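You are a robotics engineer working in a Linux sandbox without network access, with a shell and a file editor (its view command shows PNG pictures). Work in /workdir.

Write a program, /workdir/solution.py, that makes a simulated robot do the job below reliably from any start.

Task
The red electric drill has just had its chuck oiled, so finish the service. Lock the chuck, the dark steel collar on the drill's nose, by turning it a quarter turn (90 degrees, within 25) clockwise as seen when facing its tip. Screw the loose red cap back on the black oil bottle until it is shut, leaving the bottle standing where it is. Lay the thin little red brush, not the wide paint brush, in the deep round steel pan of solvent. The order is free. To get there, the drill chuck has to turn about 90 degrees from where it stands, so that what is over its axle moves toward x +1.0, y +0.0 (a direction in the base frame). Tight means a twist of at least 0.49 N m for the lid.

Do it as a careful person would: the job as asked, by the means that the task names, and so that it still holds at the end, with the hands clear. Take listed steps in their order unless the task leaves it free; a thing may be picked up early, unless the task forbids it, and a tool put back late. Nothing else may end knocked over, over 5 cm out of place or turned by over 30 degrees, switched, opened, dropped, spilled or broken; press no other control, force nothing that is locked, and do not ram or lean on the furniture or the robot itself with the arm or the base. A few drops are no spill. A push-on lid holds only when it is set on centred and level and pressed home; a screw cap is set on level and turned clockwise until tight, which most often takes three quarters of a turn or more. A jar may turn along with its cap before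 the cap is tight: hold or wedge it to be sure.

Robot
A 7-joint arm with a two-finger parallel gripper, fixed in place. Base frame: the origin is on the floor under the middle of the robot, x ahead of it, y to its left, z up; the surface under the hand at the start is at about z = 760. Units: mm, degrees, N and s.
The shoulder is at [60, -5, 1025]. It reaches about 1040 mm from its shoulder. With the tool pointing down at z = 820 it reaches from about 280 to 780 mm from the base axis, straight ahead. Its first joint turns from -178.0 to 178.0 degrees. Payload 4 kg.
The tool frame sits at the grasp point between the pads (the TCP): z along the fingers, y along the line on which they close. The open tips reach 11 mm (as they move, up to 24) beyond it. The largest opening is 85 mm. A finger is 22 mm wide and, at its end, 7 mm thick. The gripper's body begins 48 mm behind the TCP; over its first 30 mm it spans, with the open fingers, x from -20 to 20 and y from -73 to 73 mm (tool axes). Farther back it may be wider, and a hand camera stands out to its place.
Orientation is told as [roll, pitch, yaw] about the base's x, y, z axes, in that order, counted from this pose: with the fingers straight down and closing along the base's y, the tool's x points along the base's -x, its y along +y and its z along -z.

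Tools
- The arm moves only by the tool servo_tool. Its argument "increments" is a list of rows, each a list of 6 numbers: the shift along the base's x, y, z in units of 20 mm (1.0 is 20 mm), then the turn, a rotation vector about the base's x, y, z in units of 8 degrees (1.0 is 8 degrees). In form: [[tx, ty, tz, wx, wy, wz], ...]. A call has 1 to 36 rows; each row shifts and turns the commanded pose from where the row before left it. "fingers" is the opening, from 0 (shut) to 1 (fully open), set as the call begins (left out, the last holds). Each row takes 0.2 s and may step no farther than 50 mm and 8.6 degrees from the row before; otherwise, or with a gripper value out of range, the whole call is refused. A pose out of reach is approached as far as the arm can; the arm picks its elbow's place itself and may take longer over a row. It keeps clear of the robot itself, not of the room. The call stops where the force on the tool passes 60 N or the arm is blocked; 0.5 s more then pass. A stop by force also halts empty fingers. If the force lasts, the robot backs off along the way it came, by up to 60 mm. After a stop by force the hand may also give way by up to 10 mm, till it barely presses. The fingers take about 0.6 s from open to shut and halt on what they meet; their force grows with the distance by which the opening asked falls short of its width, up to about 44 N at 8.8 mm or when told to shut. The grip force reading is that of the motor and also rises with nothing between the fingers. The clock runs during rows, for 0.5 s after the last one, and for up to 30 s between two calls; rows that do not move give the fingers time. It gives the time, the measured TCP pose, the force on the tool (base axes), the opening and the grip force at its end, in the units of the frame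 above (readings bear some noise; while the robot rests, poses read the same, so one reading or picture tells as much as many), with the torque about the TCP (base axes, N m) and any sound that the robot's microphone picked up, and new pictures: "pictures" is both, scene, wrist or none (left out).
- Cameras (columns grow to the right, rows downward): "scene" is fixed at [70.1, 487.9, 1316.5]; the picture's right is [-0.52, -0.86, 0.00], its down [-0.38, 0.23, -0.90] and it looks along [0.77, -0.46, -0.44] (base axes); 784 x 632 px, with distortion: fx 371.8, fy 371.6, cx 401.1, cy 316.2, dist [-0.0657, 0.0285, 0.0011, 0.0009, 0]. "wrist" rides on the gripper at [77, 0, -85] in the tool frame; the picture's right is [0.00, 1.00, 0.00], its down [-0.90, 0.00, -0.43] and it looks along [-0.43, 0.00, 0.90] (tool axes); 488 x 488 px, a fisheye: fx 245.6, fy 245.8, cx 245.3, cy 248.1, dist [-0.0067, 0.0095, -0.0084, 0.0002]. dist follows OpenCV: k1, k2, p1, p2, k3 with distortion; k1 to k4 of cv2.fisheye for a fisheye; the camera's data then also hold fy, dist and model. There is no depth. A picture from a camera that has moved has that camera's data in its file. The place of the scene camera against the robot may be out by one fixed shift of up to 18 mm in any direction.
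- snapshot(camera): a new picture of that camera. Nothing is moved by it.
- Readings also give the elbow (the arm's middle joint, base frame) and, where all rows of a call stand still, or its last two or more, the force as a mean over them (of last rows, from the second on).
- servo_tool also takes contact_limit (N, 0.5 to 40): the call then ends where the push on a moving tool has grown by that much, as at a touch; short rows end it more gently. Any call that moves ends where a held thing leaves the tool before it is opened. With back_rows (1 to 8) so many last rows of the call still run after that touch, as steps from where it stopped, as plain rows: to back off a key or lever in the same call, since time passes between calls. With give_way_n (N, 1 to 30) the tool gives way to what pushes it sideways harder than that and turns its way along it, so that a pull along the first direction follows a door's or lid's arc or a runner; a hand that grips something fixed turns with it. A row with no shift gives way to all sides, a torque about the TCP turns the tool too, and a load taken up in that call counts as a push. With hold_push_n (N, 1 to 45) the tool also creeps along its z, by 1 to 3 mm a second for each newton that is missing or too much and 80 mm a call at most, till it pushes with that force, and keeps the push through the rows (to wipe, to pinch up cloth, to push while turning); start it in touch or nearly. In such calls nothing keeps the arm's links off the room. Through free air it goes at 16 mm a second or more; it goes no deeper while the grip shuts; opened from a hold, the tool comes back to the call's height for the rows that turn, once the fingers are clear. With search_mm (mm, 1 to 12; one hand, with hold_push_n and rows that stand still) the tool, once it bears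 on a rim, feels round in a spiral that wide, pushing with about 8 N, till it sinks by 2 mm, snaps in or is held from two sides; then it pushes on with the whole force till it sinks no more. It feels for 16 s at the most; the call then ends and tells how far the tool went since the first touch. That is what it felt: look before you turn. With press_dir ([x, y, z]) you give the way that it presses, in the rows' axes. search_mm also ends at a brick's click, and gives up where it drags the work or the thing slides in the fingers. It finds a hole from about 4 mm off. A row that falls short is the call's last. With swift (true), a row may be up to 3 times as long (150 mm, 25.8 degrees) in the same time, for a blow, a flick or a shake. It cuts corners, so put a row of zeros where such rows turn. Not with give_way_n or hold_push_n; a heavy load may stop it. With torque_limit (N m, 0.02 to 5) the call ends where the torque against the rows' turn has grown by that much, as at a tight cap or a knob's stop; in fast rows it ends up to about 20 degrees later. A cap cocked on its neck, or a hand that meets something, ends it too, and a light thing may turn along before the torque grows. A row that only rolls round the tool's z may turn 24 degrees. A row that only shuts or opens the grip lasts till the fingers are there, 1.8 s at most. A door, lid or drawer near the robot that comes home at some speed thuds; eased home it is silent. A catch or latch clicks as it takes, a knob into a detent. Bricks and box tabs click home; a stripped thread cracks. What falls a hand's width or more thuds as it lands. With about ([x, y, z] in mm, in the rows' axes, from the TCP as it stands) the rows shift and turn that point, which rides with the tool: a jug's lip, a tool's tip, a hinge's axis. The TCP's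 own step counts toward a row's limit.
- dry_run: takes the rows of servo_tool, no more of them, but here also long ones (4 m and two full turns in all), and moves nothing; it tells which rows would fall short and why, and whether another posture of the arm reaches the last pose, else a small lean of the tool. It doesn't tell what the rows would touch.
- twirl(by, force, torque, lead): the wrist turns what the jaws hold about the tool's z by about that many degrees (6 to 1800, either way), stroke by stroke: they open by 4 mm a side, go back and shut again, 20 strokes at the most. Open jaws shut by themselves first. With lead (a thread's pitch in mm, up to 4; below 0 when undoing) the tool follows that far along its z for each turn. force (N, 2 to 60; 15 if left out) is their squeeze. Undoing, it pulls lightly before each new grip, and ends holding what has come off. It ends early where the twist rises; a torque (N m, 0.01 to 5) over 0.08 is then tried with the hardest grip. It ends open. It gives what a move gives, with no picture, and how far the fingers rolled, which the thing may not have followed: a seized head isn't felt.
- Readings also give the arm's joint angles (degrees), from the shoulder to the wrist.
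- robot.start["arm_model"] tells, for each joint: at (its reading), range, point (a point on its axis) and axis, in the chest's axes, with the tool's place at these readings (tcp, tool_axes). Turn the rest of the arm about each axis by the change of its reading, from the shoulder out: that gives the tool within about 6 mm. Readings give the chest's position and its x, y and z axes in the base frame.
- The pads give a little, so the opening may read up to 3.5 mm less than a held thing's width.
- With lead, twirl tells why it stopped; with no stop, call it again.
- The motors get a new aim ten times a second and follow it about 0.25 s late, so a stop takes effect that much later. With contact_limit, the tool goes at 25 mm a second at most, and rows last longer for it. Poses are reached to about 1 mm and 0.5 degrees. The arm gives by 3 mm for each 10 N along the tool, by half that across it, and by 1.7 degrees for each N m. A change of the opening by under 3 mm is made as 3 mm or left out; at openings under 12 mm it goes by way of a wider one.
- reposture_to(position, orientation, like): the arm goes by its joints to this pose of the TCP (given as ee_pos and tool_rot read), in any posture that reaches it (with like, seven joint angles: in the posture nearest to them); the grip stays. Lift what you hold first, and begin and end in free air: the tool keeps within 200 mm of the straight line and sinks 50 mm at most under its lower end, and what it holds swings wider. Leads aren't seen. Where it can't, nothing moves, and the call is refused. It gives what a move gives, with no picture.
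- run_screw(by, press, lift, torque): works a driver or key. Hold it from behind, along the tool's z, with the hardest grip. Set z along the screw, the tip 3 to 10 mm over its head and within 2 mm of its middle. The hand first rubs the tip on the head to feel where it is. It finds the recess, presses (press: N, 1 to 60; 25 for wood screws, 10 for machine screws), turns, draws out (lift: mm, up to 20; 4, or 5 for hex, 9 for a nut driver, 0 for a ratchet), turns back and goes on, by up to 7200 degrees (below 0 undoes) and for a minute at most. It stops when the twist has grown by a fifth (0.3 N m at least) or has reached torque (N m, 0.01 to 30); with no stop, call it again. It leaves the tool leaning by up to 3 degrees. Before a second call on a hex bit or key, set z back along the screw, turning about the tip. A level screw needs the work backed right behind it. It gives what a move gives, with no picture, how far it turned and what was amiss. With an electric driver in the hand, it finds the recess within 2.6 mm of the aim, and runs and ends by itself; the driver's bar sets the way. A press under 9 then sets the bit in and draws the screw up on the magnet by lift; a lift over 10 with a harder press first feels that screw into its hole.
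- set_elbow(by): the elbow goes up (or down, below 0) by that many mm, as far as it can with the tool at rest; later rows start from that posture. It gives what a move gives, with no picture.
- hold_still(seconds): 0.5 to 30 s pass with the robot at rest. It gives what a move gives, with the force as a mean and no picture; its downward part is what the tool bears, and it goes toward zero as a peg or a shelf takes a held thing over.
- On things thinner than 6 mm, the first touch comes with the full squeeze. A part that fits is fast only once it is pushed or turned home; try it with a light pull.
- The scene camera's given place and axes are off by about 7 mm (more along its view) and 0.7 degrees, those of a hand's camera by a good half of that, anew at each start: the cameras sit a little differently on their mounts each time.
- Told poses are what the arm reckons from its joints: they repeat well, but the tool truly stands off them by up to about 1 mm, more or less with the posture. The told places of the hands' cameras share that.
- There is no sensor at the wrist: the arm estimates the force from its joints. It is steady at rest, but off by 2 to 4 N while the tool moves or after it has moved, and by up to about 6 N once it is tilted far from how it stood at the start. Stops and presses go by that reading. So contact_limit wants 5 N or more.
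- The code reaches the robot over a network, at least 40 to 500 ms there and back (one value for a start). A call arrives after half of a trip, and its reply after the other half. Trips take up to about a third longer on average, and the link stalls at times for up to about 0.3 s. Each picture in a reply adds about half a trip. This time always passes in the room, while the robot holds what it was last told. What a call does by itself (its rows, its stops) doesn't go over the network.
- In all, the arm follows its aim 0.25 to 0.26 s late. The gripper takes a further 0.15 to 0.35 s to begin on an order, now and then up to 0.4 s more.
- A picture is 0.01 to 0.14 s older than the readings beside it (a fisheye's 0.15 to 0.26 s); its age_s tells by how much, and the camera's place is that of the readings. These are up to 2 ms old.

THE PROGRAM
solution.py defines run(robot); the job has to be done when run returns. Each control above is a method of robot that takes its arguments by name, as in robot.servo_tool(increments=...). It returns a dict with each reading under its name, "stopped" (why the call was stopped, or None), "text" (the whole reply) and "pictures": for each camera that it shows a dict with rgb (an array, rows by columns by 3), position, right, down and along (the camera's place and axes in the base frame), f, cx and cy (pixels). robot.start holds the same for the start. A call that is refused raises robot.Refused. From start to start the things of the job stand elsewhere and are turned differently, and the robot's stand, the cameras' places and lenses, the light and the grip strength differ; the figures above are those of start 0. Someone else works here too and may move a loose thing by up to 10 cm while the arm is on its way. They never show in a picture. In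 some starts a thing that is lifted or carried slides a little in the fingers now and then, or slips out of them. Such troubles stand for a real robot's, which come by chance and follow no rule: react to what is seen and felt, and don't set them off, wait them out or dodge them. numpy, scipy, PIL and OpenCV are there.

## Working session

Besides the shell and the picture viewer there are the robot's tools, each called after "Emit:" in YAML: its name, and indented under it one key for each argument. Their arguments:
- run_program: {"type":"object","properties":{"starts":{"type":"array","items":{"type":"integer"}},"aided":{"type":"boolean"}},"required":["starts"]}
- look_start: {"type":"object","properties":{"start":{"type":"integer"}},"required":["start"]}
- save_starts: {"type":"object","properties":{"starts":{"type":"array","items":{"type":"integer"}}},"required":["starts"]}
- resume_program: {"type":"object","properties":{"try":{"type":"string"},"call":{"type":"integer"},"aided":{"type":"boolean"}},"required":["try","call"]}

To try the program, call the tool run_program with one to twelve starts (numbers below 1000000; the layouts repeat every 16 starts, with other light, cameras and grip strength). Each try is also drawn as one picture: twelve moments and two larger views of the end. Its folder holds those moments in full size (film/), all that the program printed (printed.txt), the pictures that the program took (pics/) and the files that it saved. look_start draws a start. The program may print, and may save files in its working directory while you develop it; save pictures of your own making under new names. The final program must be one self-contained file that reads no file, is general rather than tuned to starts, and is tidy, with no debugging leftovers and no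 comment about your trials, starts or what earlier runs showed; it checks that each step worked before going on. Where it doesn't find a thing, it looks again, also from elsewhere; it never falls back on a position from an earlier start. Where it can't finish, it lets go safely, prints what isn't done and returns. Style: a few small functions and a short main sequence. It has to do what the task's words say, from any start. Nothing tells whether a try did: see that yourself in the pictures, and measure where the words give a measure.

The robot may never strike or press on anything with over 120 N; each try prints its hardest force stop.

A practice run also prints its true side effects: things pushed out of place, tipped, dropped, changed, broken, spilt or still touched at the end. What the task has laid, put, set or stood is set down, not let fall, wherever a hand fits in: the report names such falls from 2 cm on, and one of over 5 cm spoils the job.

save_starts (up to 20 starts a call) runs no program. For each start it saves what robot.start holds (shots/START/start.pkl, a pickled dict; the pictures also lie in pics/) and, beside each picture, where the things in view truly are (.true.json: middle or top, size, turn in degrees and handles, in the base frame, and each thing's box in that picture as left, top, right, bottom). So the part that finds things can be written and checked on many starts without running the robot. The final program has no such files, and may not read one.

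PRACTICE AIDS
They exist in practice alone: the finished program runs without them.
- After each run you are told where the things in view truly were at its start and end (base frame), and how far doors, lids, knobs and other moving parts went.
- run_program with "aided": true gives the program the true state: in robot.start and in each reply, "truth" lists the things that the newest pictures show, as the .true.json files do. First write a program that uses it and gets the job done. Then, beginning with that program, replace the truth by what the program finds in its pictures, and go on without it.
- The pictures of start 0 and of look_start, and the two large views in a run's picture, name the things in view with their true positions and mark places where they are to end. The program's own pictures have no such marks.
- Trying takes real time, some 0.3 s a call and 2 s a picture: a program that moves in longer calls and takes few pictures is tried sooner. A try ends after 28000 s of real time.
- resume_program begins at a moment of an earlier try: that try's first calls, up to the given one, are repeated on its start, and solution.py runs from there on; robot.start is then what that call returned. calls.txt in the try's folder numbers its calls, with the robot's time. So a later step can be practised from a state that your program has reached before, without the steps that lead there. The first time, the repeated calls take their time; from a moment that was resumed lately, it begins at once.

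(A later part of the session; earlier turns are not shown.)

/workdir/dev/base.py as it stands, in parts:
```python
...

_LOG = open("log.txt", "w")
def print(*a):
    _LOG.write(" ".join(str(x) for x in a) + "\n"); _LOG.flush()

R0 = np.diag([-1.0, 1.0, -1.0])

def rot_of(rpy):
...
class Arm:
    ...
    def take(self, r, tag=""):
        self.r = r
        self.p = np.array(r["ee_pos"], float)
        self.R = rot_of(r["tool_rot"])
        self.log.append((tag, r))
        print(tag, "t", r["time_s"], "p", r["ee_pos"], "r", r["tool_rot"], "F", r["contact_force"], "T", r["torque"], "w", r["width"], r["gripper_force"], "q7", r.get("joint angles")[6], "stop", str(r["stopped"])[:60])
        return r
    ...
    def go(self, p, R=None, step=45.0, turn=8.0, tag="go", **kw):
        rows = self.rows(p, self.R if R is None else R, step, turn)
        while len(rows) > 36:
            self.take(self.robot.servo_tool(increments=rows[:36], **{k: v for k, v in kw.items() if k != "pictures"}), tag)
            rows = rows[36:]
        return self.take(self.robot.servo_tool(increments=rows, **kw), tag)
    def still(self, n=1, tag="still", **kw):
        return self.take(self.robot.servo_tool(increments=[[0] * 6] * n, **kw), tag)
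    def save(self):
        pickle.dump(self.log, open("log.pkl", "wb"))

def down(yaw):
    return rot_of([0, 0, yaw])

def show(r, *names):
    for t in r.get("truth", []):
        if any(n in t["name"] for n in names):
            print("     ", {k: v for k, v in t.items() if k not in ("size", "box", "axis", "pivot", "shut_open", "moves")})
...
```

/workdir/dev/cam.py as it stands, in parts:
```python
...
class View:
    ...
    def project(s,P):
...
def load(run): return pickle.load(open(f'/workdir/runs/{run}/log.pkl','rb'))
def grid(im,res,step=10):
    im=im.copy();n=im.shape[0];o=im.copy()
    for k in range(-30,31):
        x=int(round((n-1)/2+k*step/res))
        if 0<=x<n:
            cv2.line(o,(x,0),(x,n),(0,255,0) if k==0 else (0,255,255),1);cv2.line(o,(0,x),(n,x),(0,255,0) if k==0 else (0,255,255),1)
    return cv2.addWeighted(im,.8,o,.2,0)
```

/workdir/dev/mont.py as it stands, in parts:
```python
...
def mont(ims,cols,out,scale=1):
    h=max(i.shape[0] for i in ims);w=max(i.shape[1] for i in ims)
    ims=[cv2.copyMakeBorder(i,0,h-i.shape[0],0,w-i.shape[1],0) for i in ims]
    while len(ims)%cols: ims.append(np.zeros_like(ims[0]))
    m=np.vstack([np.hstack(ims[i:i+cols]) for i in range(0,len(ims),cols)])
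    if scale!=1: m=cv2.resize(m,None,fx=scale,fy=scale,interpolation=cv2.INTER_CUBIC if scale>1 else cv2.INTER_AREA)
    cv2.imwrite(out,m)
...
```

Emit:
resume_program:
  try: "003_start1"
  call: 18
  aided: true

```text
start 1: the program ran to its end; ended at 170 s after 85 calls; force stops 0; side effects: motor oil was pushed out of place; motor oil is still touched; motor oil/cap is still touched; picture: runs/005_start1/film.png
truly, at the start (base frame, mm): drill chuck middle [650.0, 381.0, 793.0], turned to -0.0 degrees (shut 0.0, open 360.0); motor oil bottle middle [615.0, 203.0, 871.0], turned -27.0 degrees; small grease brush middle [403.0, 273.0, 765.0], turned -178.0 degrees; parts wash pan middle [587.0, -175.0, 798.0], turned -27.0 degrees; lid middle [420.0, 380.0, 771.0], turned -90.0 degrees
truly, at the end (base frame, mm): drill chuck middle [650.0, 381.0, 793.0], turned to -0.0 degrees (shut 0.0, open 360.0); motor oil bottle middle [618.0, 199.0, 872.0], turned -61.0 degrees; small grease brush middle [403.0, 273.0, 765.0], turned -178.0 degrees; parts wash pan middle [587.0, -175.0, 798.0], turned -27.0 degrees; lid middle [618.0, 199.0, 976.0], turned -6.0 degrees; electric drill middle [602.0, 503.0, 793.0], turned -90.0 degrees; drill trigger middle [604.0, 534.0, 777.0], slid to -0.0 (shut 0.0, open 6.0); roller lever middle [931.0, 17.0, 814.0], turned to 0.1 degrees (shut 0.0, open 18.0); black wire offcut middle [594.0, 567.0, 785.0]; selector wheel middle [928.0, -30.0, 807.0], turned to 0.0 degrees (shut -36.0, open 36.0); dark grey wire offcut middle [561.0, 574.0, 781.0]; gear selector middle [933.0, -28.0, 788.0], turned -70.0 degrees
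truly, parts that move: drill chuck turns from 0 (shut) to 360 (open) degrees: -0 at the start, -0 to -0 on the way, -0 at the end; drill trigger slides from 0 (shut) to 6 (open) mm: -0 at the start, -0 to -0 on the way, -0 at the end; lever roller turns from 0 (shut) to 360 (open) degrees: 0.1 at the start, 0.1 to 0.1 on the way, 0.1 at the end; roller lever turns from 0 (shut) to 18 (open) degrees: 0.1 at the start, 0.1 to 0.1 on the way, 0.1 at the end; selector wheel turns from -36 (shut) to 36 (open) degrees: 0 at the start, 0 to 0 on the way, 0 at the end
1 p [615.7, 202.6, 989.3] r [0.2, 0.1, 119.8] F [2.1, -0.2, 1.1] T [0.17, 0.2, 0.07] w 39.5 40.4 q7 -63.5 stop None
push t 116.5 p [615.8, 203.0, 989.1] r [-0.2, 0.2, 119.9] F [0.7, 0.1, 26.4] T [-0.02, 0.58, 0.04] w 39.5 39.7 q7 -63.4 stop None
turn 0.6 t 121.2 p [617.3, 203.2, 975.9] r [-0.4, -0.2, 102.4] F [0.0, -1.7, 2.6] T [0.12, 0.27, 0.03] w 38.8 36.8 q7 -79.1 stop stopped in row 10: the torque grew by the amount asked; the 
      bottle [617.0, 202.0, 871.0] -31.0 0 lid [617.0, 202.0, 976.0] 26.0 rel 57.0
      > stopped in row 10: the torque grew by the amount asked; the commanded pose is now the measured one
      tz [0.02, 0.04, 0.03, 0.04, 0.04] 0.034
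open t 128.0 p [618.3, 203.6, 975.0] r [-0.7, -0.3, 102.4] F [3.4, 0.4, -2.3] T [0.11, 0.48, 0.13] w 51.7 0.0 q7 -79.0 stop None
back t 129.6 p [614.6, 202.4, 990.1] r [0.2, -0.1, 119.9] F [0.4, 0.1, 0.3] T [-0.05, -0.15, 0.02] w 51.7 0.0 q7 -63.9 stop None
back t 130.8 p [615.0, 202.6, 990.3] r [-0.3, 0.4, 119.8] F [0.8, 0.0, -1.2] T [0.08, 0.02, 0.03] w 51.7 0.1 q7 -63.9 stop None
shut t 132.7 p [615.9, 202.8, 990.8] r [-0.3, 0.4, 119.9] F [1.3, -1.5, 1.9] T [0.1, -0.17, -0.08] w 39.5 39.8 q7 -64.0 stop None
push t 134.2 p [616.4, 203.7, 990.4] r [-0.7, 0.5, 120.0] F [0.4, 1.2, 26.5] T [-0.24, 0.29, 0.08] w 39.5 40.0 q7 -63.9 stop None
turn 0.7 t 141.8 p [617.4, 201.4, 973.5] r [-0.7, -0.5, 81.0] F [-1.2, 0.1, 39.8] T [-0.39, 0.11, 0.17] w 39.1 40.0 q7 -98.8 stop None
      bottle [617.0, 199.0, 871.0] -53.0 0 lid [617.0, 199.0, 976.0] 2.0 rel 55.0
      tz [0.13, 0.21, 0.08, 0.25, 0.26] 0.186
open t 149.5 p [617.4, 201.0, 973.7] r [-0.1, -0.3, 80.9] F [1.3, 1.9, 0.6] T [-0.13, 0.24, -0.13] w 51.1 0.0 q7 -99.1 stop None
back t 151.4 p [612.8, 203.8, 961.2] r [-0.3, 0.7, 119.1] F [2.0, 0.7, -1.7] T [-0.02, 0.38, 0.12] w 51.1 0.1 q7 -64.8 stop None
back t 152.4 p [614.5, 203.2, 989.6] r [0.1, -0.2, 119.9] F [-0.5, -0.1, -0.3] T [0.04, -0.17, -0.04] w 51.1 0.1 q7 -64.8 stop None
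shut t 154.6 p [615.2, 203.1, 990.3] r [0.1, -0.1, 119.9] F [0.3, -0.1, 0.2] T [0.07, -0.14, 0.1] w 39.5 39.7 q7 -64.9 stop None
push t 156.0 p [615.3, 203.2, 990.2] r [-0.3, -0.1, 120.0] F [-0.7, 0.3, 24.0] T [-0.17, 0.53, 0.01] w 39.5 39.6 q7 -64.8 stop None
turn 0.8 t 164.1 p [619.0, 203.4, 972.8] r [-1.0, -0.9, 81.1] F [1.7, -0.1, 40.8] T [-0.16, 0.23, 0.62] w 40.1 39.7 q7 -99.8 stop None
      bottle [619.0, 199.0, 871.0] -61.0 0 lid [618.0, 199.0, 976.0] -6.0 rel 55.0
      tz [0.04, 0.08, -0.06, -0.06, -0.09] -0.018
```

```bash
cd /workdir; grep -v "^back\|^open\|^shut" runs/005_start1/printed.txt | cut -c1-200
```

```text
start t 39.0 p [615.2, 202.8, 989.0] r [-0.3, 0.1, 136.3] F [0.7, 0.0, 12.3] T [0.06, -0.05, 0.2] w 38.8 39.1 q7 -46.1 stop None
      tz [0.21, 0.19, 0.2, 0.19, 0.19, 0.19, 0.19, 0.18] 0.192
push t 55.0 p [615.0, 201.7, 990.7] r [-0.2, 0.0, 120.1] F [-2.5, -1.0, 24.8] T [-0.23, 0.53, -0.24] w 39.5 39.6 q7 -61.3 stop None
turn 0.2 t 56.5 p [614.9, 202.1, 986.9] r [-0.6, -0.1, 115.5] F [-0.1, 0.2, -0.3] T [-0.18, 0.11, 0.05] w 39.5 39.9 q7 -65.4 stop stopped in row 4: the torque grew by the amount asked; the c
      bottle [614.0, 202.0, 872.0] -27.0 0 lid [614.0, 203.0, 976.0] 53.0 rel 80.0
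      > stopped in row 4: the torque grew by the amount asked; the commanded pose is now the measured one
      tz [0.05, 0.06, 0.05, 0.06, 0.06] 0.056
push t 68.9 p [615.6, 202.6, 990.1] r [-0.3, 0.0, 120.2] F [-2.0, -0.6, 27.8] T [-0.31, 0.46, -0.03] w 39.5 39.5 q7 -61.6 stop None
turn 0.3 t 73.8 p [615.6, 202.5, 989.2] r [-0.8, -0.4, 101.6] F [-1.4, -1.3, 3.2] T [0.04, 0.14, 0.0] w 39.5 39.5 q7 -78.6 stop stopped in row 10: the torque grew by the amount asked; the 
      bottle [616.0, 202.0, 872.0] -27.0 0 lid [616.0, 202.0, 976.0] 35.0 rel 62.0
      > stopped in row 10: the torque grew by the amount asked; the commanded pose is now the measured one
      tz [-0.03, 0.03, 0.04, 0.03, 0.04] 0.022
push t 86.6 p [614.8, 203.4, 989.5] r [-0.1, 0.3, 119.9] F [-3.6, -0.4, 25.1] T [-0.09, 0.26, -0.07] w 39.1 40.1 q7 -62.7 stop None
turn 0.4 t 89.2 p [615.2, 203.8, 983.6] r [-0.7, 0.1, 111.4] F [1.1, -1.0, 2.4] T [-0.05, 0.33, -0.05] w 38.8 40.4 q7 -70.2 stop stopped in row 6: the torque grew by the amount asked; the c
      bottle [616.0, 202.0, 872.0] -27.0 0 lid [616.0, 202.0, 976.0] 32.0 rel 59.0
      > stopped in row 6: the torque grew by the amount asked; the commanded pose is now the measured one
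      tz [-0.06, -0.06, -0.06, -0.05, -0.05] -0.056
push t 101.2 p [615.3, 202.9, 989.9] r [-0.2, -0.3, 119.8] F [0.5, 1.1, 23.5] T [-0.14, 0.46, -0.01] w 39.5 39.1 q7 -62.9 stop None
turn 0.5 t 103.9 p [616.4, 203.0, 982.0] r [-0.8, -0.1, 109.0] F [-0.3, 0.3, 1.1] T [-0.26, 0.18, 0.12] w 38.8 39.3 q7 -72.6 stop stopped in row 7: the torque grew by the amount asked; the c
      bottle [616.0, 202.0, 872.0] -28.0 0 lid [616.0, 202.0, 976.0] 30.0 rel 58.0
      > stopped in row 7: the torque grew by the amount asked; the commanded pose is now the measured one
      tz [0.12, 0.13, 0.14, 0.13, 0.14] 0.132
push t 116.5 p [615.8, 203.0, 989.1] r [-0.2, 0.2, 119.9] F [0.7, 0.1, 26.4] T [-0.02, 0.58, 0.04] w 39.5 39.7 q7 -63.4 stop None
turn 0.6 t 121.2 p [617.3, 203.2, 975.9] r [-0.4, -0.2, 102.4] F [0.0, -1.7, 2.6] T [0.12, 0.27, 0.03] w 38.8 36.8 q7 -79.1 stop stopped in row 10: the torque grew by the amount asked; the 
      bottle [617.0, 202.0, 871.0] -31.0 0 lid [617.0, 202.0, 976.0] 26.0 rel 57.0
      > stopped in row 10: the torque grew by the amount asked; the commanded pose is now the measured one
      tz [0.02, 0.04, 0.03, 0.04, 0.04] 0.034
push t 134.2 p [616.4, 203.7, 990.4] r [-0.7, 0.5, 120.0] F [0.4, 1.2, 26.5] T [-0.24, 0.29, 0.08] w 39.5 40.0 q7 -63.9 stop None
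turn 0.7 t 141.8 p [617.4, 201.4, 973.5] r [-0.7, -0.5, 81.0] F [-1.2, 0.1, 39.8] T [-0.39, 0.11, 0.17] w 39.1 40.0 q7 -98.8 stop None
      bottle [617.0, 199.0, 871.0] -53.0 0 lid [617.0, 199.0, 976.0] 2.0 rel 55.0
      tz [0.13, 0.21, 0.08, 0.25, 0.26] 0.186
push t 156.0 p [615.3, 203.2, 990.2] r [-0.3, -0.1, 120.0] F [-0.7, 0.3, 24.0] T [-0.17, 0.53, 0.01] w 39.5 39.6 q7 -64.8 stop None
turn 0.8 t 164.1 p [619.0, 203.4, 972.8] r [-1.0, -0.9, 81.1] F [1.7, -0.1, 40.8] T [-0.16, 0.23, 0.62] w 40.1 39.7 q7 -99.8 stop None
      bottle [619.0, 199.0, 871.0] -61.0 0 lid [618.0, 199.0, 976.0] -6.0 rel 55.0
      tz [0.04, 0.08, -0.06, -0.06, -0.09] -0.018
```

```bash
cd /workdir; python3 - <<'EOF'
s=open('dev/base.py').read()
s=s.replace('R0 = np.diag','_LOG = open("log.txt", "w")\ndef print(*a):\n    _LOG.write(" ".join(str(x) for x in a) + "\\n"); _LOG.flush()\n\nR0 = np.diag',1)
open('dev/base.py','w').write(s)
EOF
cat >> dev/base.py <<'EOF'
def line(tag, r, cmd=None):
    T = {t["name"]: t for t in r.get("truth", [])}
    b, l = T.get("motor oil bottle"), T.get("lid")
    s = "%s t%.0f z%.1f yaw%.1f" % (tag, r["time_s"], r["ee_pos"][2], r["tool_rot"][2])
    if cmd is not None: s += " lag%.1f" % ((r["tool_rot"][2] - cmd + 180) % 360 - 180)
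    s += " F%s Tz%.2f w%.1f g%.0f" % (r["contact_force"], r["torque"][2], r["width"], r["gripper_force"])
    if b and l: s += " B%s %d rel%d" % ([int(v) for v in b["centre"][:2]], b["yaw"], (l["yaw"] - b["yaw"]) % 360)
    if r["stopped"]: s += " STOP " + r["stopped"][:45]
    print("#", s)
    return r
EOF
cat > dev/e3.py <<'EOF'
def run(robot):
    cmd = 40.0
    line("push", robot.servo_tool(increments=[[0] * 6] * 5, hold_push_n=30, pictures="wrist"), cmd)
    for d in [-0.5] * 6 + [-1.0] * 4 + [0.5] * 4 + [1.0] * 6 + [2.0] * 6:
        cmd += d
        line("turn%+.1f" % d, robot.servo_tool(increments=[[0, 0, 0, 0, 0, d / 8]], hold_push_n=30, pictures="wrist"), cmd)
EOF
cat dev/base.py dev/e3.py > solution.py
```

```text
(no output)
```

Emit:
resume_program:
  try: "003_start1"
  call: 21
  aided: true

```text
start 1: the program ran to its end; ended at 81 s after 27 calls; force stops 0; side effects: motor oil was pushed out of place; motor oil/cap is still touched; picture: runs/006_start1/film.png
truly, at the start (base frame, mm): drill chuck middle [650.0, 381.0, 793.0], turned to -0.0 degrees (shut 0.0, open 360.0); motor oil bottle middle [615.0, 203.0, 871.0], turned -27.0 degrees; small grease brush middle [403.0, 273.0, 765.0], turned -178.0 degrees; parts wash pan middle [587.0, -175.0, 798.0], turned -27.0 degrees; lid middle [420.0, 380.0, 771.0], turned -90.0 degrees
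truly, at the end (base frame, mm): drill chuck middle [650.0, 381.0, 793.0], turned to -0.0 degrees (shut 0.0, open 360.0); motor oil bottle middle [617.0, 203.0, 871.0], turned -90.0 degrees; small grease brush middle [403.0, 273.0, 765.0], turned -178.0 degrees; parts wash pan middle [587.0, -175.0, 798.0], turned -27.0 degrees; lid middle [617.0, 203.0, 976.0], turned -28.0 degrees; electric drill middle [602.0, 503.0, 793.0], turned -90.0 degrees; drill trigger middle [604.0, 534.0, 777.0], slid to -0.0 (shut 0.0, open 6.0); roller lever middle [931.0, 17.0, 814.0], turned to 0.1 degrees (shut 0.0, open 18.0); black wire offcut middle [594.0, 567.0, 785.0]; selector wheel middle [928.0, -30.0, 807.0], turned to 0.0 degrees (shut -36.0, open 36.0); dark grey wire offcut middle [561.0, 574.0, 781.0]; gear selector middle [933.0, -28.0, 788.0], turned -70.0 degrees
truly, parts that move: drill chuck turns from 0 (shut) to 360 (open) degrees: -0 at the start, -0 to -0 on the way, -0 at the end; drill trigger slides from 0 (shut) to 6 (open) mm: -0 at the start, -0 to -0 on the way, -0 at the end; selector wheel turns from -36 (shut) to 36 (open) degrees: 0 at the start, 0 to 0 on the way, 0 at the end; roller lever turns from 0 (shut) to 18 (open) degrees: 0.1 at the start, 0.1 to 0.1 on the way, 0.1 at the end
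```

```bash
cd /workdir; cat $(ls -d runs/* | tail -1)/log.txt
```

```text
# push t49 z988.4 yaw40.4 lag0.4 F[-2.7, -1.0, 30.6] Tz0.11 w38.8 g39 B[615, 202] -95 rel57
# turn-0.5 t50 z988.4 yaw40.1 lag0.6 F[-3.5, -1.1, 29.1] Tz0.20 w38.8 g40 B[615, 202] -95 rel57
# turn-0.5 t52 z988.4 yaw39.8 lag0.8 F[-3.4, -0.8, 30.0] Tz0.17 w38.8 g40 B[615, 202] -95 rel57
# turn-0.5 t53 z988.3 yaw39.3 lag0.8 F[-3.7, -0.1, 30.3] Tz0.21 w38.8 g40 B[615, 202] -95 rel56
# turn-0.5 t54 z988.3 yaw38.4 lag0.4 F[-3.1, -2.2, 30.4] Tz0.13 w38.8 g40 B[615, 202] -96 rel57
# turn-0.5 t55 z988.3 yaw38.3 lag0.8 F[-1.9, -3.2, 29.7] Tz0.18 w38.8 g40 B[615, 202] -96 rel57
# turn-0.5 t56 z988.2 yaw37.6 lag0.6 F[-1.3, -2.3, 27.5] Tz0.22 w38.8 g40 B[615, 203] -96 rel56
# turn-1.0 t58 z988.0 yaw36.8 lag0.8 F[-2.7, -1.5, 30.2] Tz0.19 w38.8 g40 B[615, 203] -97 rel56
# turn-1.0 t59 z987.9 yaw35.9 lag0.9 F[-1.7, -0.4, 31.4] Tz0.29 w38.8 g40 B[615, 203] -98 rel56
# turn-1.0 t60 z987.9 yaw35.1 lag1.1 F[0.1, -0.2, 29.1] Tz0.38 w38.8 g40 B[615, 203] -98 rel56
# turn-1.0 t61 z987.8 yaw34.0 lag1.0 F[-1.5, -1.1, 31.0] Tz0.51 w38.8 g40 B[615, 203] -99 rel56
# turn+0.5 t62 z987.8 yaw34.0 lag0.5 F[-1.3, -0.2, 29.7] Tz0.39 w38.8 g40 B[615, 203] -99 rel56
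# turn+0.5 t64 z987.8 yaw34.1 lag0.1 F[0.0, -1.1, 29.3] Tz0.18 w38.8 g40 B[615, 203] -99 rel56
# turn+0.5 t65 z987.8 yaw34.2 lag-0.3 F[-1.5, 1.2, 30.5] Tz-0.07 w38.8 g40 B[615, 203] -99 rel56
# turn+0.5 t66 z987.8 yaw34.6 lag-0.4 F[-0.2, 0.2, 30.3] Tz-0.10 w38.8 g39 B[615, 203] -99 rel56
# turn+1.0 t67 z987.8 yaw35.4 lag-0.6 F[-1.2, -0.9, 28.6] Tz-0.38 w38.8 g39 B[615, 203] -99 rel57
# turn+1.0 t68 z988.1 yaw36.7 lag-0.3 F[0.0, 0.8, 30.7] Tz-0.31 w38.8 g40 B[616, 203] -98 rel57
# turn+1.0 t70 z988.1 yaw37.6 lag-0.4 F[-1.2, 1.6, 27.7] Tz-0.25 w38.8 g39 B[616, 203] -97 rel56
# turn+1.0 t71 z988.0 yaw38.7 lag-0.3 F[-2.1, 1.5, 29.5] Tz-0.23 w38.8 g39 B[616, 203] -96 rel56
# turn+1.0 t72 z987.9 yaw39.4 lag-0.6 F[-1.2, 0.9, 30.1] Tz-0.44 w38.8 g39 B[616, 203] -96 rel57
# turn+1.0 t73 z987.8 yaw40.4 lag-0.6 F[-0.6, 1.1, 31.4] Tz-0.37 w38.8 g40 B[616, 203] -95 rel56
# turn+2.0 t74 z987.7 yaw42.4 lag-0.6 F[-0.8, 1.1, 30.6] Tz-0.29 w38.8 g39 B[617, 203] -94 rel57
# turn+2.0 t76 z987.5 yaw44.6 lag-0.4 F[2.9, 0.3, 31.2] Tz-0.21 w38.8 g40 B[617, 203] -92 rel57
# turn+2.0 t77 z987.4 yaw46.5 lag-0.5 F[2.6, -3.1, 29.4] Tz-0.01 w38.8 g40 B[617, 203] -91 rel57
# turn+2.0 t78 z987.1 yaw48.5 lag-0.5 F[2.0, -1.2, 25.8] Tz-0.50 w38.8 g40 B[617, 203] -90 rel58
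# turn+2.0 t79 z987.2 yaw50.5 lag-0.5 F[1.5, -1.3, 29.7] Tz-0.25 w38.8 g40 B[617, 203] -90 rel60
# turn+2.0 t80 z987.2 yaw52.6 lag-0.4 F[2.5, 1.5, 31.0] Tz-0.29 w38.8 g40 B[617, 203] -90 rel62
```

```bash
cd /workdir; cat > dev/e4.py <<'EOF'
import os
def run(robot):
    a = Arm(robot)
    rng = np.random.default_rng(int.from_bytes(os.urandom(4), "big"))
    N = int(rng.choice([18, 25, 32])); sp = int(rng.choice([4, 12, 23]))
    a.take(robot.reposture_to(position=[480, 280, 1100], orientation=[0, 0, -90], like=[30, 20, 0, 70, 0, 90, 60]), "rep")
    r = a.still(1, pictures="wrist")
    T = {t["name"]: t for t in r["truth"]}
    c, b = T["lid"]["centre"], T["motor oil bottle"]["centre"]
    print("# N", N, "sp", sp, "bottle yaw", T["motor oil bottle"]["yaw"])
    a.go([c[0], c[1], 1000], down(-10), fingers=0.8)
    a.go([c[0], c[1], 820], down(-10))
    a.go([c[0], c[1], 785], down(-10), step=10)
    a.go([c[0], c[1], 785], down(-10))
    a.still(1, fingers=0)
    a.go([c[0], c[1], 1030], down(-10))
    y0 = np.degrees(np.arctan2(b[1], b[0] - 60)) - 12
    a.go([b[0], b[1], 1030], down(y0))
    a.go([b[0], b[1], 1012], down(y0), step=10)
    a.go([b[0], b[1], 1012], down(y0), step=10)
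    line("set", a.still(8, hold_push_n=10, pictures="wrist"))
    line("run", robot.servo_tool(increments=[[0, 0, 0, 0, 0, -1.5]] * 18, hold_push_n=10, pictures="wrist"))
    for i in range(3):
        n = round(36 / sp)
        line("t", robot.servo_tool(increments=[[0] * 6] * 3 + [[0, 0, 0, 0, 0, -sp / 8]] * n, hold_push_n=N, pictures="wrist"))
EOF
cat dev/base.py dev/e4.py > solution.py
```

```text
(no output)
```

Emit:
run_program:
  starts: [1,17,33,49,65,81]
  aided: true

```text
start 1: the program ran to its end; ended at 38 s after 16 calls; force stops 0; side effects: motor oil was pushed out of place; motor oil/cap is still touched; picture: runs/007_start1/film.png
truly, at the start (base frame, mm): drill chuck middle [650.0, 381.0, 793.0], turned to -0.0 degrees (shut 0.0, open 360.0); motor oil bottle middle [615.0, 203.0, 871.0], turned -27.0 degrees; small grease brush middle [403.0, 273.0, 765.0], turned -178.0 degrees; parts wash pan middle [587.0, -175.0, 798.0], turned -27.0 degrees; lid middle [420.0, 380.0, 771.0], turned -90.0 degrees
truly, at the end (base frame, mm): drill chuck middle [650.0, 381.0, 793.0], turned to -0.0 degrees (shut 0.0, open 360.0); motor oil bottle middle [616.0, 202.0, 871.0], turned -95.0 degrees; small grease brush middle [403.0, 273.0, 765.0], turned -178.0 degrees; parts wash pan middle [587.0, -175.0, 798.0], turned -27.0 degrees; lid middle [616.0, 202.0, 976.0], turned -33.0 degrees; electric drill middle [602.0, 503.0, 793.0], turned -90.0 degrees; drill trigger middle [604.0, 534.0, 777.0], slid to -0.0 (shut 0.0, open 6.0); roller lever middle [931.0, 17.0, 814.0], turned to 0.1 degrees (shut 0.0, open 18.0); black wire offcut middle [594.0, 567.0, 785.0]; selector wheel middle [928.0, -30.0, 807.0], turned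 to 0.0 degrees (shut -36.0, open 36.0); dark grey wire offcut middle [561.0, 574.0, 781.0]; gear selector middle [933.0, -28.0, 788.0], turned -70.0 degrees
truly, parts that move: drill chuck turns from 0 (shut) to 360 (open) degrees: -0 at the start, -0 to -0 on the way, -0 at the end; drill trigger slides from 0 (shut) to 6 (open) mm: -0 at the start, -0 to -0 on the way, -0 at the end; roller lever turns from 0 (shut) to 18 (open) degrees: 0.1 at the start, 0.1 to 0.1 on the way, 0.1 at the end; selector wheel turns from -36 (shut) to 36 (open) degrees: 0 at the start, 0 to 0 on the way, 0 at the end

start 17: the program ran to its end; ended at 52 s after 16 calls; force stops 0; side effects: motor oil was pushed out of place; motor oil/cap is still touched; picture: runs/007_start17/film.png
truly, at the start (base frame, mm): drill chuck middle [650.0, 381.0, 793.0], turned to -0.0 degrees (shut 0.0, open 360.0); motor oil bottle middle [615.0, 203.0, 871.0], turned -27.0 degrees; small grease brush middle [403.0, 273.0, 765.0], turned -178.0 degrees; parts wash pan middle [587.0, -175.0, 798.0], turned -27.0 degrees
truly, at the end (base frame, mm): drill chuck middle [650.0, 381.0, 793.0], turned to -0.0 degrees (shut 0.0, open 360.0); motor oil bottle middle [616.0, 202.0, 871.0], turned -95.0 degrees; small grease brush middle [403.0, 273.0, 765.0], turned -178.0 degrees; parts wash pan middle [587.0, -175.0, 798.0], turned -27.0 degrees; lid middle [616.0, 202.0, 976.0], turned -34.0 degrees; electric drill middle [602.0, 503.0, 793.0], turned -90.0 degrees; drill trigger middle [604.0, 534.0, 777.0], slid to -0.0 (shut 0.0, open 6.0); roller lever middle [931.0, 17.0, 814.0], turned to 0.1 degrees (shut 0.0, open 18.0); black wire offcut middle [594.0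, 567.0, 785.0]; selector wheel middle [928.0, -30.0, 807.0], turned to 0.0 degrees (shut -36.0, open 36.0); dark grey wire offcut middle [561.0, 574.0, 781.0]; gear selector middle [933.0, -28.0, 788.0], turned -70.0 degrees
truly, parts that move: drill chuck turns from 0 (shut) to 360 (open) degrees: -0 at the start, -0 to -0 on the way, -0 at the end; drill trigger slides from 0 (shut) to 6 (open) mm: -0 at the start, -0 to -0 on the way, -0 at the end; roller lever turns from 0 (shut) to 18 (open) degrees: 0.1 at the start, 0.1 to 0.1 on the way, 0.1 at the end; selector wheel turns from -36 (shut) to 36 (open) degrees: 0 at the start, 0 to 0 on the way, 0 at the end

start 33: the program ran to its end; ended at 45 s after 16 calls; force stops 0; side effects: motor oil was pushed out of place; motor oil/cap is still touched; picture: runs/007_start33/film.png
truly, at the start (base frame, mm): drill chuck middle [650.0, 381.0, 793.0], turned to -0.0 degrees (shut 0.0, open 360.0); motor oil bottle middle [615.0, 203.0, 871.0], turned -27.0 degrees; small grease brush middle [403.0, 273.0, 765.0], turned -178.0 degrees; parts wash pan middle [587.0, -175.0, 798.0], turned -27.0 degrees
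truly, at the end (base frame, mm): drill chuck middle [650.0, 381.0, 793.0], turned to -0.0 degrees (shut 0.0, open 360.0); motor oil bottle middle [620.0, 205.0, 871.0], turned -79.0 degrees; small grease brush middle [403.0, 273.0, 765.0], turned -178.0 degrees; parts wash pan middle [587.0, -175.0, 798.0], turned -27.0 degrees; lid middle [620.0, 205.0, 976.0], turned -59.0 degrees; electric drill middle [602.0, 503.0, 793.0], turned -90.0 degrees; drill trigger middle [604.0, 534.0, 777.0], slid to -0.0 (shut 0.0, open 6.0); roller lever middle [931.0, 17.0, 814.0], turned to 0.1 degrees (shut 0.0, open 18.0); black wire offcut middle [594.0, 568.0, 785.0]; selector wheel middle [928.0, -30.0, 807.0], turned to 0.0 degrees (shut -36.0, open 36.0); dark grey wire offcut middle [560.0, 575.0, 781.0]; gear selector middle [933.0, -28.0, 788.0], turned -70.0 degrees
truly, parts that move: drill chuck turns from 0 (shut) to 360 (open) degrees: -0 at the start, -0 to -0 on the way, -0 at the end; drill trigger slides from 0 (shut) to 6 (open) mm: -0 at the start, -0 to -0 on the way, -0 at the end; roller lever turns from 0 (shut) to 18 (open) degrees: 0.1 at the start, 0.1 to 0.1 on the way, 0.1 at the end; selector wheel turns from -36 (shut) to 36 (open) degrees: 0 at the start, 0 to 0 on the way, 0 at the end; lever roller turns from 0 (shut) to 360 (open) degrees: 0.1 at the start, 0.1 to 0.1 on the way, 0.1 at the end

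start 49: the program ran to its end; ended at 42 s after 16 calls; force stops 0; side effects: motor oil was pushed out of place; motor oil/cap is still touched; picture: runs/007_start49/film.png
truly, at the start (base frame, mm): drill chuck middle [650.0, 381.0, 793.0], turned to -0.0 degrees (shut 0.0, open 360.0); motor oil bottle middle [615.0, 203.0, 871.0], turned -27.0 degrees; small grease brush middle [403.0, 273.0, 765.0], turned -178.0 degrees; parts wash pan middle [587.0, -175.0, 798.0], turned -27.0 degrees
truly, at the end (base frame, mm): drill chuck middle [650.0, 381.0, 793.0], turned to -0.0 degrees (shut 0.0, open 360.0); motor oil bottle middle [617.0, 203.0, 871.0], turned -123.0 degrees; small grease brush middle [403.0, 273.0, 765.0], turned -178.0 degrees; parts wash pan middle [587.0, -175.0, 798.0], turned -27.0 degrees; lid middle [617.0, 203.0, 976.0], turned -62.0 degrees; electric drill middle [602.0, 503.0, 793.0], turned -90.0 degrees; drill trigger middle [604.0, 534.0, 777.0], slid to -0.0 (shut 0.0, open 6.0); roller lever middle [931.0, 17.0, 814.0], turned to 0.1 degrees (shut 0.0, open 18.0); black wire offcut middle [594.0, 567.0, 785.0]; selector wheel middle [928.0, -30.0, 807.0], turned to 0.0 degrees (shut -36.0, open 36.0); dark grey wire offcut middle [561.0, 574.0, 781.0]; gear selector middle [933.0, -28.0, 788.0], turned -70.0 degrees
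truly, parts that move: drill chuck turns from 0 (shut) to 360 (open) degrees: -0 at the start, -0 to -0 on the way, -0 at the end; drill trigger slides from 0 (shut) to 6 (open) mm: -0 at the start, -0 to -0 on the way, -0 at the end; roller lever turns from 0 (shut) to 18 (open) degrees: 0.1 at the start, 0.1 to 0.1 on the way, 0.1 at the end; selector wheel turns from -36 (shut) to 36 (open) degrees: 0 at the start, 0 to 0 on the way, 0 at the end; lever roller turns from 0 (shut) to 360 (open) degrees: 0.1 at the start, 0.1 to 0.1 on the way, 0.1 at the end

start 65: the program ran to its end; ended at 36 s after 16 calls; force stops 0; side effects: motor oil was pushed out of place; motor oil/cap is still touched; picture: runs/007_start65/film.png
truly, at the start (base frame, mm): drill chuck middle [650.0, 381.0, 793.0], turned to -0.0 degrees (shut 0.0, open 360.0); motor oil bottle middle [615.0, 203.0, 871.0], turned -27.0 degrees; small grease brush middle [403.0, 273.0, 765.0], turned -178.0 degrees; parts wash pan middle [587.0, -175.0, 798.0], turned -27.0 degrees
truly, at the end (base frame, mm): drill chuck middle [650.0, 381.0, 793.0], turned to -0.0 degrees (shut 0.0, open 360.0); motor oil bottle middle [617.0, 205.0, 871.0], turned -65.0 degrees; small grease brush middle [403.0, 273.0, 765.0], turned -178.0 degrees; parts wash pan middle [587.0, -175.0, 798.0], turned -27.0 degrees; lid middle [617.0, 205.0, 976.0], turned -34.0 degrees; electric drill middle [602.0, 503.0, 793.0], turned -90.0 degrees; drill trigger middle [604.0, 534.0, 777.0], slid to -0.0 (shut 0.0, open 6.0); roller lever middle [931.0, 17.0, 814.0], turned to 0.1 degrees (shut 0.0, open 18.0); black wire offcut middle [594.0, 567.0, 785.0]; dark grey wire offcut middle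 [561.0, 574.0, 781.0]; selector wheel middle [928.0, -30.0, 807.0], turned to 0.0 degrees (shut -36.0, open 36.0); gear selector middle [933.0, -28.0, 788.0], turned -70.0 degrees
truly, parts that move: drill chuck turns from 0 (shut) to 360 (open) degrees: -0 at the start, -0 to -0 on the way, -0 at the end; drill trigger slides from 0 (shut) to 6 (open) mm: -0 at the start, -0 to -0 on the way, -0 at the end; roller lever turns from 0 (shut) to 18 (open) degrees: 0.1 at the start, 0.1 to 0.1 on the way, 0.1 at the end; selector wheel turns from -36 (shut) to 36 (open) degrees: 0 at the start, 0 to 0 on the way, 0 at the end

start 81: the program ran to its end; ended at 38 s after 16 calls; force stops 0; side effects: motor oil was pushed out of place; motor oil/cap is still touched; picture: runs/007_start81/film.png
truly, at the start (base frame, mm): drill chuck middle [650.0, 381.0, 793.0], turned to -0.0 degrees (shut 0.0, open 360.0); motor oil bottle middle [615.0, 203.0, 871.0], turned -27.0 degrees; small grease brush middle [403.0, 273.0, 765.0], turned -178.0 degrees; parts wash pan middle [587.0, -175.0, 798.0], turned -27.0 degrees; lid middle [420.0, 380.0, 771.0], turned -90.0 degrees
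truly, at the end (base frame, mm): drill chuck middle [650.0, 381.0, 793.0], turned to -0.0 degrees (shut 0.0, open 360.0); motor oil bottle middle [617.0, 203.0, 871.0], turned -91.0 degrees; small grease brush middle [403.0, 273.0, 765.0], turned -178.0 degrees; parts wash pan middle [587.0, -175.0, 798.0], turned -27.0 degrees; lid middle [617.0, 203.0, 976.0], turned -30.0 degrees; electric drill middle [602.0, 503.0, 793.0], turned -90.0 degrees; drill trigger middle [604.0, 534.0, 777.0], slid to -0.0 (shut 0.0, open 6.0); roller lever middle [931.0, 17.0, 814.0], turned to 0.1 degrees (shut 0.0, open 18.0); black wire offcut middle [594.0, 567.0, 785.0]; selector wheel middle [928.0, -30.0, 807.0], turned to 0.0 degrees (shut -36.0, open 36.0); dark grey wire offcut middle [561.0, 574.0, 781.0]; gear selector middle [933.0, -28.0, 788.0], turned -70.0 degrees
truly, parts that move: drill chuck turns from 0 (shut) to 360 (open) degrees: -0 at the start, -0 to -0 on the way, -0 at the end; drill trigger slides from 0 (shut) to 6 (open) mm: -0 at the start, -0 to -0 on the way, -0 at the end; roller lever turns from 0 (shut) to 18 (open) degrees: 0.1 at the start, 0.1 to 0.1 on the way, 0.1 at the end; selector wheel turns from -36 (shut) to 36 (open) degrees: 0 at the start, 0 to 0 on the way, 0 at the end
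```

```bash
cd /workdir; for d in $(ls -d runs/* | tail -6); do echo $d; grep "^#" $d/log.txt; done
```

```text
runs/007_start1
# N 18 sp 12 bottle yaw -27.0
# set t23 z988.0 yaw8.0 F[-2.2, -0.8, 9.7] Tz0.16 w38.8 g39 B[615, 203] -27 rel317
# run t30 z985.8 yaw152.4 F[1.0, -0.1, 8.5] Tz0.12 w38.8 g39 B[616, 203] -30 rel104
# t t32 z985.3 yaw116.7 F[0.4, 0.0, 17.4] Tz0.43 w38.8 g40 B[616, 203] -30 rel68
# t t35 z985.2 yaw80.8 F[1.4, -0.9, 19.7] Tz0.23 w38.8 g40 B[617, 201] -61 rel64
# t t38 z985.0 yaw44.9 F[0.4, -0.7, 17.1] Tz0.34 w38.8 g39 B[616, 202] -95 rel62
runs/007_start17
# N 18 sp 4 bottle yaw -27.0
# set t34 z992.1 yaw7.9 F[-1.0, -1.4, 8.9] Tz0.21 w38.8 g42 B[615, 203] -28 rel316
# run t41 z989.6 yaw152.3 F[-0.4, 0.1, 9.4] Tz0.11 w38.8 g41 B[615, 202] -28 rel101
# t t44 z989.0 yaw116.9 F[-1.1, -0.9, 18.0] Tz0.46 w38.8 g41 B[616, 203] -30 rel68
# t t48 z989.0 yaw80.8 F[-0.1, -1.9, 17.5] Tz0.35 w38.8 g41 B[616, 201] -61 rel63
# t t51 z988.9 yaw44.7 F[0.7, -1.0, 15.6] Tz0.37 w38.8 g41 B[616, 202] -95 rel61
runs/007_start33
# N 32 sp 23 bottle yaw -27.0
# set t31 z1007.6 yaw7.7 F[-2.8, 0.2, 9.8] Tz-0.04 w38.8 g33 B[615, 203] -27 rel315
# run t37 z990.3 yaw151.8 F[0.1, 0.5, 9.5] Tz-0.07 w38.8 g33 B[616, 204] -31 rel104
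# t t40 z989.6 yaw105.8 F[-7.6, -0.6, 32.6] Tz-0.06 w38.8 g33 B[616, 204] -31 rel58
# t t42 z988.3 yaw60.0 F[-0.1, 0.1, 28.9] Tz0.00 w38.8 g33 B[619, 205] -40 rel22
# t t45 z985.0 yaw14.3 F[-1.3, 0.3, 30.9] Tz0.38 w39.2 g33 B[620, 205] -79 rel20
runs/007_start49
# N 18 sp 23 bottle yaw -27.0
# set t27 z992.6 yaw8.3 F[-2.8, -1.4, 11.0] Tz0.12 w38.9 g38 B[615, 203] -27 rel315
# run t34 z990.7 yaw152.6 F[-3.1, -0.9, 8.8] Tz0.11 w39.2 g38 B[615, 203] -28 rel101
# t t36 z990.1 yaw107.0 F[-0.2, -2.0, 18.3] Tz0.17 w39.2 g38 B[617, 202] -38 rel65
# t t39 z989.8 yaw60.9 F[-1.3, -1.9, 18.7] Tz0.29 w38.9 g38 B[617, 203] -80 rel62
# t t42 z989.3 yaw15.2 F[-1.1, 0.0, 21.2] Tz0.31 w38.9 g38 B[617, 203] -123 rel61
runs/007_start65
# N 18 sp 12 bottle yaw -27.0
# set t22 z1005.3 yaw8.1 F[0.5, -0.7, 9.7] Tz-0.13 w38.7 g36 B[615, 203] -27 rel317
# run t29 z987.9 yaw152.0 F[2.0, -0.4, 9.6] Tz-0.09 w38.7 g35 B[615, 204] -30 rel104
# t t31 z987.5 yaw115.9 F[-1.4, -1.8, 19.0] Tz-0.04 w38.7 g36 B[615, 204] -30 rel68
# t t33 z987.0 yaw80.5 F[-0.6, -0.2, 17.3] Tz0.19 w38.7 g36 B[616, 205] -33 rel35
# t t36 z986.7 yaw44.2 F[-1.8, -0.5, 17.4] Tz0.17 w38.7 g35 B[617, 205] -65 rel31
runs/007_start81
# N 25 sp 12 bottle yaw -27.0
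# set t25 z989.0 yaw8.1 F[-1.3, 0.1, 8.5] Tz0.06 w38.9 g37 B[615, 203] -27 rel317
# run t31 z986.3 yaw152.2 F[0.8, 1.6, 10.7] Tz-0.06 w38.9 g37 B[615, 203] -27 rel101
# t t33 z985.8 yaw116.6 F[-4.0, -1.3, 24.1] Tz0.24 w38.9 g37 B[616, 203] -29 rel68
# t t36 z984.6 yaw80.8 F[-1.2, -4.2, 23.2] Tz0.24 w38.9 g36 B[617, 203] -57 rel61
# t t38 z983.5 yaw44.5 F[2.2, -2.4, 21.5] Tz0.29 w38.9 g37 B[617, 203] -91 rel61
```

```bash
cd /workdir; cat > /tmp/t.py <<'EOF'
import sys;sys.path.insert(0,'/workdir/dev')
from cam import *;from mont import mont
ims=[]
for s in (7,5):
    d=pickle.load(open(f'shots/{s}/start.pkl','rb'));v=View(d['pictures']['scene']);p=np.array(d['ee_pos'])
    g=(np.arange(600)-299.5)*.5
    X,Z=np.meshgrid(p[0]+g,p[2]+100-g);uv=v.project(np.stack([X,np.full_like(X,p[1]),Z],-1)).astype(np.float32)
    ims.append(grid(cv2.remap(v.rgb,uv[...,0],uv[...,1],cv2.INTER_CUBIC),.5,20)[:,:,::-1])
mont(ims,2,'/workdir/pics/a.png')
EOF
python3 /tmp/t.py
cat > dev/e5.py <<'EOF'
def tilt(th): return Rot.from_euler("y", th, degrees=True).as_matrix() @ down(-90)
def ch(tag, r):
    T = {t["name"]: t for t in r.get("truth", [])}
    c = T.get("drill chuck")
    print("#", tag, r["ee_pos"], r["tool_rot"], "F", r["contact_force"], "T", r["torque"], "w", r["width"], c and (c["centre"], c["now"]), r["stopped"])
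def run(robot):
    a = Arm(robot)
    a.take(robot.reposture_to(position=[480, 280, 1100], orientation=[0, 0, -90], like=[30, 20, 0, 70, 0, 90, 60]), "rep")
    r = a.still(1, pictures="wrist")
    T = {t["name"]: t for t in r["truth"]}
    c = np.array(T["drill chuck"]["centre"]) + [0, 2, 0]
    def at(th, back): return c - tilt(th)[:, 2] * back
    a.go([480, c[1], 1000], tilt(-35), fingers=0.62)
    for k in range(2):
        a.go(at(-35, 70), tilt(-35))
        a.go(at(-35, 10), tilt(-35), step=12)
        ch("at", a.go(at(-35, 10), tilt(-35), pictures="wrist"))
        ch("shut", a.still(1, fingers=0, pictures="wrist"))
        for j in range(3):
            r = a.take(robot.servo_tool(increments=[[0, 0, 0, 0, 5 / 8, 0]] * 3, about=list(c - a.p), pictures="wrist")); ch("turn", r)
        ch("open", a.still(1, fingers=0.62, pictures="wrist"))
        a.go(at(10, 45), tilt(10))
    a.go([480, c[1], 1000], tilt(-20))
    b = T["small grease brush"]; p = T["parts wash pan"]["centre"]; x, y, _ = b["centre"]
    yaw = -((-b["yaw"]) % 180)
    a.go([x, y, 900], down(yaw), fingers=0.4)
    a.go([x, y, 800], down(yaw))
    ch("touch", a.go([x, y, 770], down(yaw), step=3, contact_limit=6))
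    z = a.p[2]
    a.go([x, y, z + 3], down(yaw))
    ch("shut", a.still(1, fingers=0, pictures="wrist"))
    r = a.go([x, y, 900], down(yaw), pictures="wrist"); show(r, "brush"); ch("lift", r)
    a.go([x, y, 1050], down(yaw))
    a.go([p[0], p[1], 1050], down(-90))
    a.go([p[0], p[1], 900], down(-90), pictures="wrist")
    a.go([p[0], p[1], 810], down(-90))
    r = a.go([p[0], p[1], 770], down(-90), step=3, contact_limit=6, pictures="both"); ch("in", r); show(r, "brush", "pan")
    a.go(a.p + [0, 0, 1], down(-90))
    a.still(1, fingers=0.35)
    r = a.go([p[0], p[1], 900], down(-90), pictures="wrist"); show(r, "brush", "pan")
    a.save()
EOF
cat dev/base.py dev/e5.py > solution.py
```

```text
(no output)
```

View /workdir/pics/a.png

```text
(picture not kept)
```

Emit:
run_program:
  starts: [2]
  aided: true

```text
start 2: the program ran to its end; ended at 69 s after 36 calls; force stops 0; side effects: none; picture: runs/008_start2/film.png
truly, at the start (base frame, mm): drill chuck middle [600.0, 331.0, 793.0], turned to -0.0 degrees (shut 0.0, open 360.0); motor oil bottle middle [570.0, 171.0, 871.0], turned -112.0 degrees; small grease brush middle [423.0, 207.0, 765.0], turned 77.0 degrees; parts wash pan middle [578.0, -90.0, 798.0], turned -13.0 degrees
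truly, at the end (base frame, mm): drill chuck middle [599.0, 330.0, 793.0], turned to -92.3 degrees (shut 0.0, open 360.0); motor oil bottle middle [570.0, 171.0, 871.0], turned -112.0 degrees; parts wash pan middle [578.0, -90.0, 798.0], turned -13.0 degrees; selector wheel middle [878.0, -80.0, 807.0], turned to 0.0 degrees (shut -36.0, open 36.0); roller lever middle [881.0, -33.0, 814.0], turned to 0.1 degrees (shut 0.0, open 18.0); gear selector middle [883.0, -78.0, 788.0], turned -70.0 degrees
truly, parts that move: drill chuck turns from 0 (shut) to 360 (open) degrees: -0 at the start, -92.3 to -0 on the way, -92.3 at the end; drill trigger slides from 0 (shut) to 6 (open) mm: -0 at the start, -0 to -0 on the way, -0 at the end; selector wheel turns from -36 (shut) to 36 (open) degrees: 0 at the start, 0 to 0 on the way, 0 at the end; roller lever turns from 0 (shut) to 18 (open) degrees: 0.1 at the start, 0.1 to 0.1 on the way, 0.1 at the end
```

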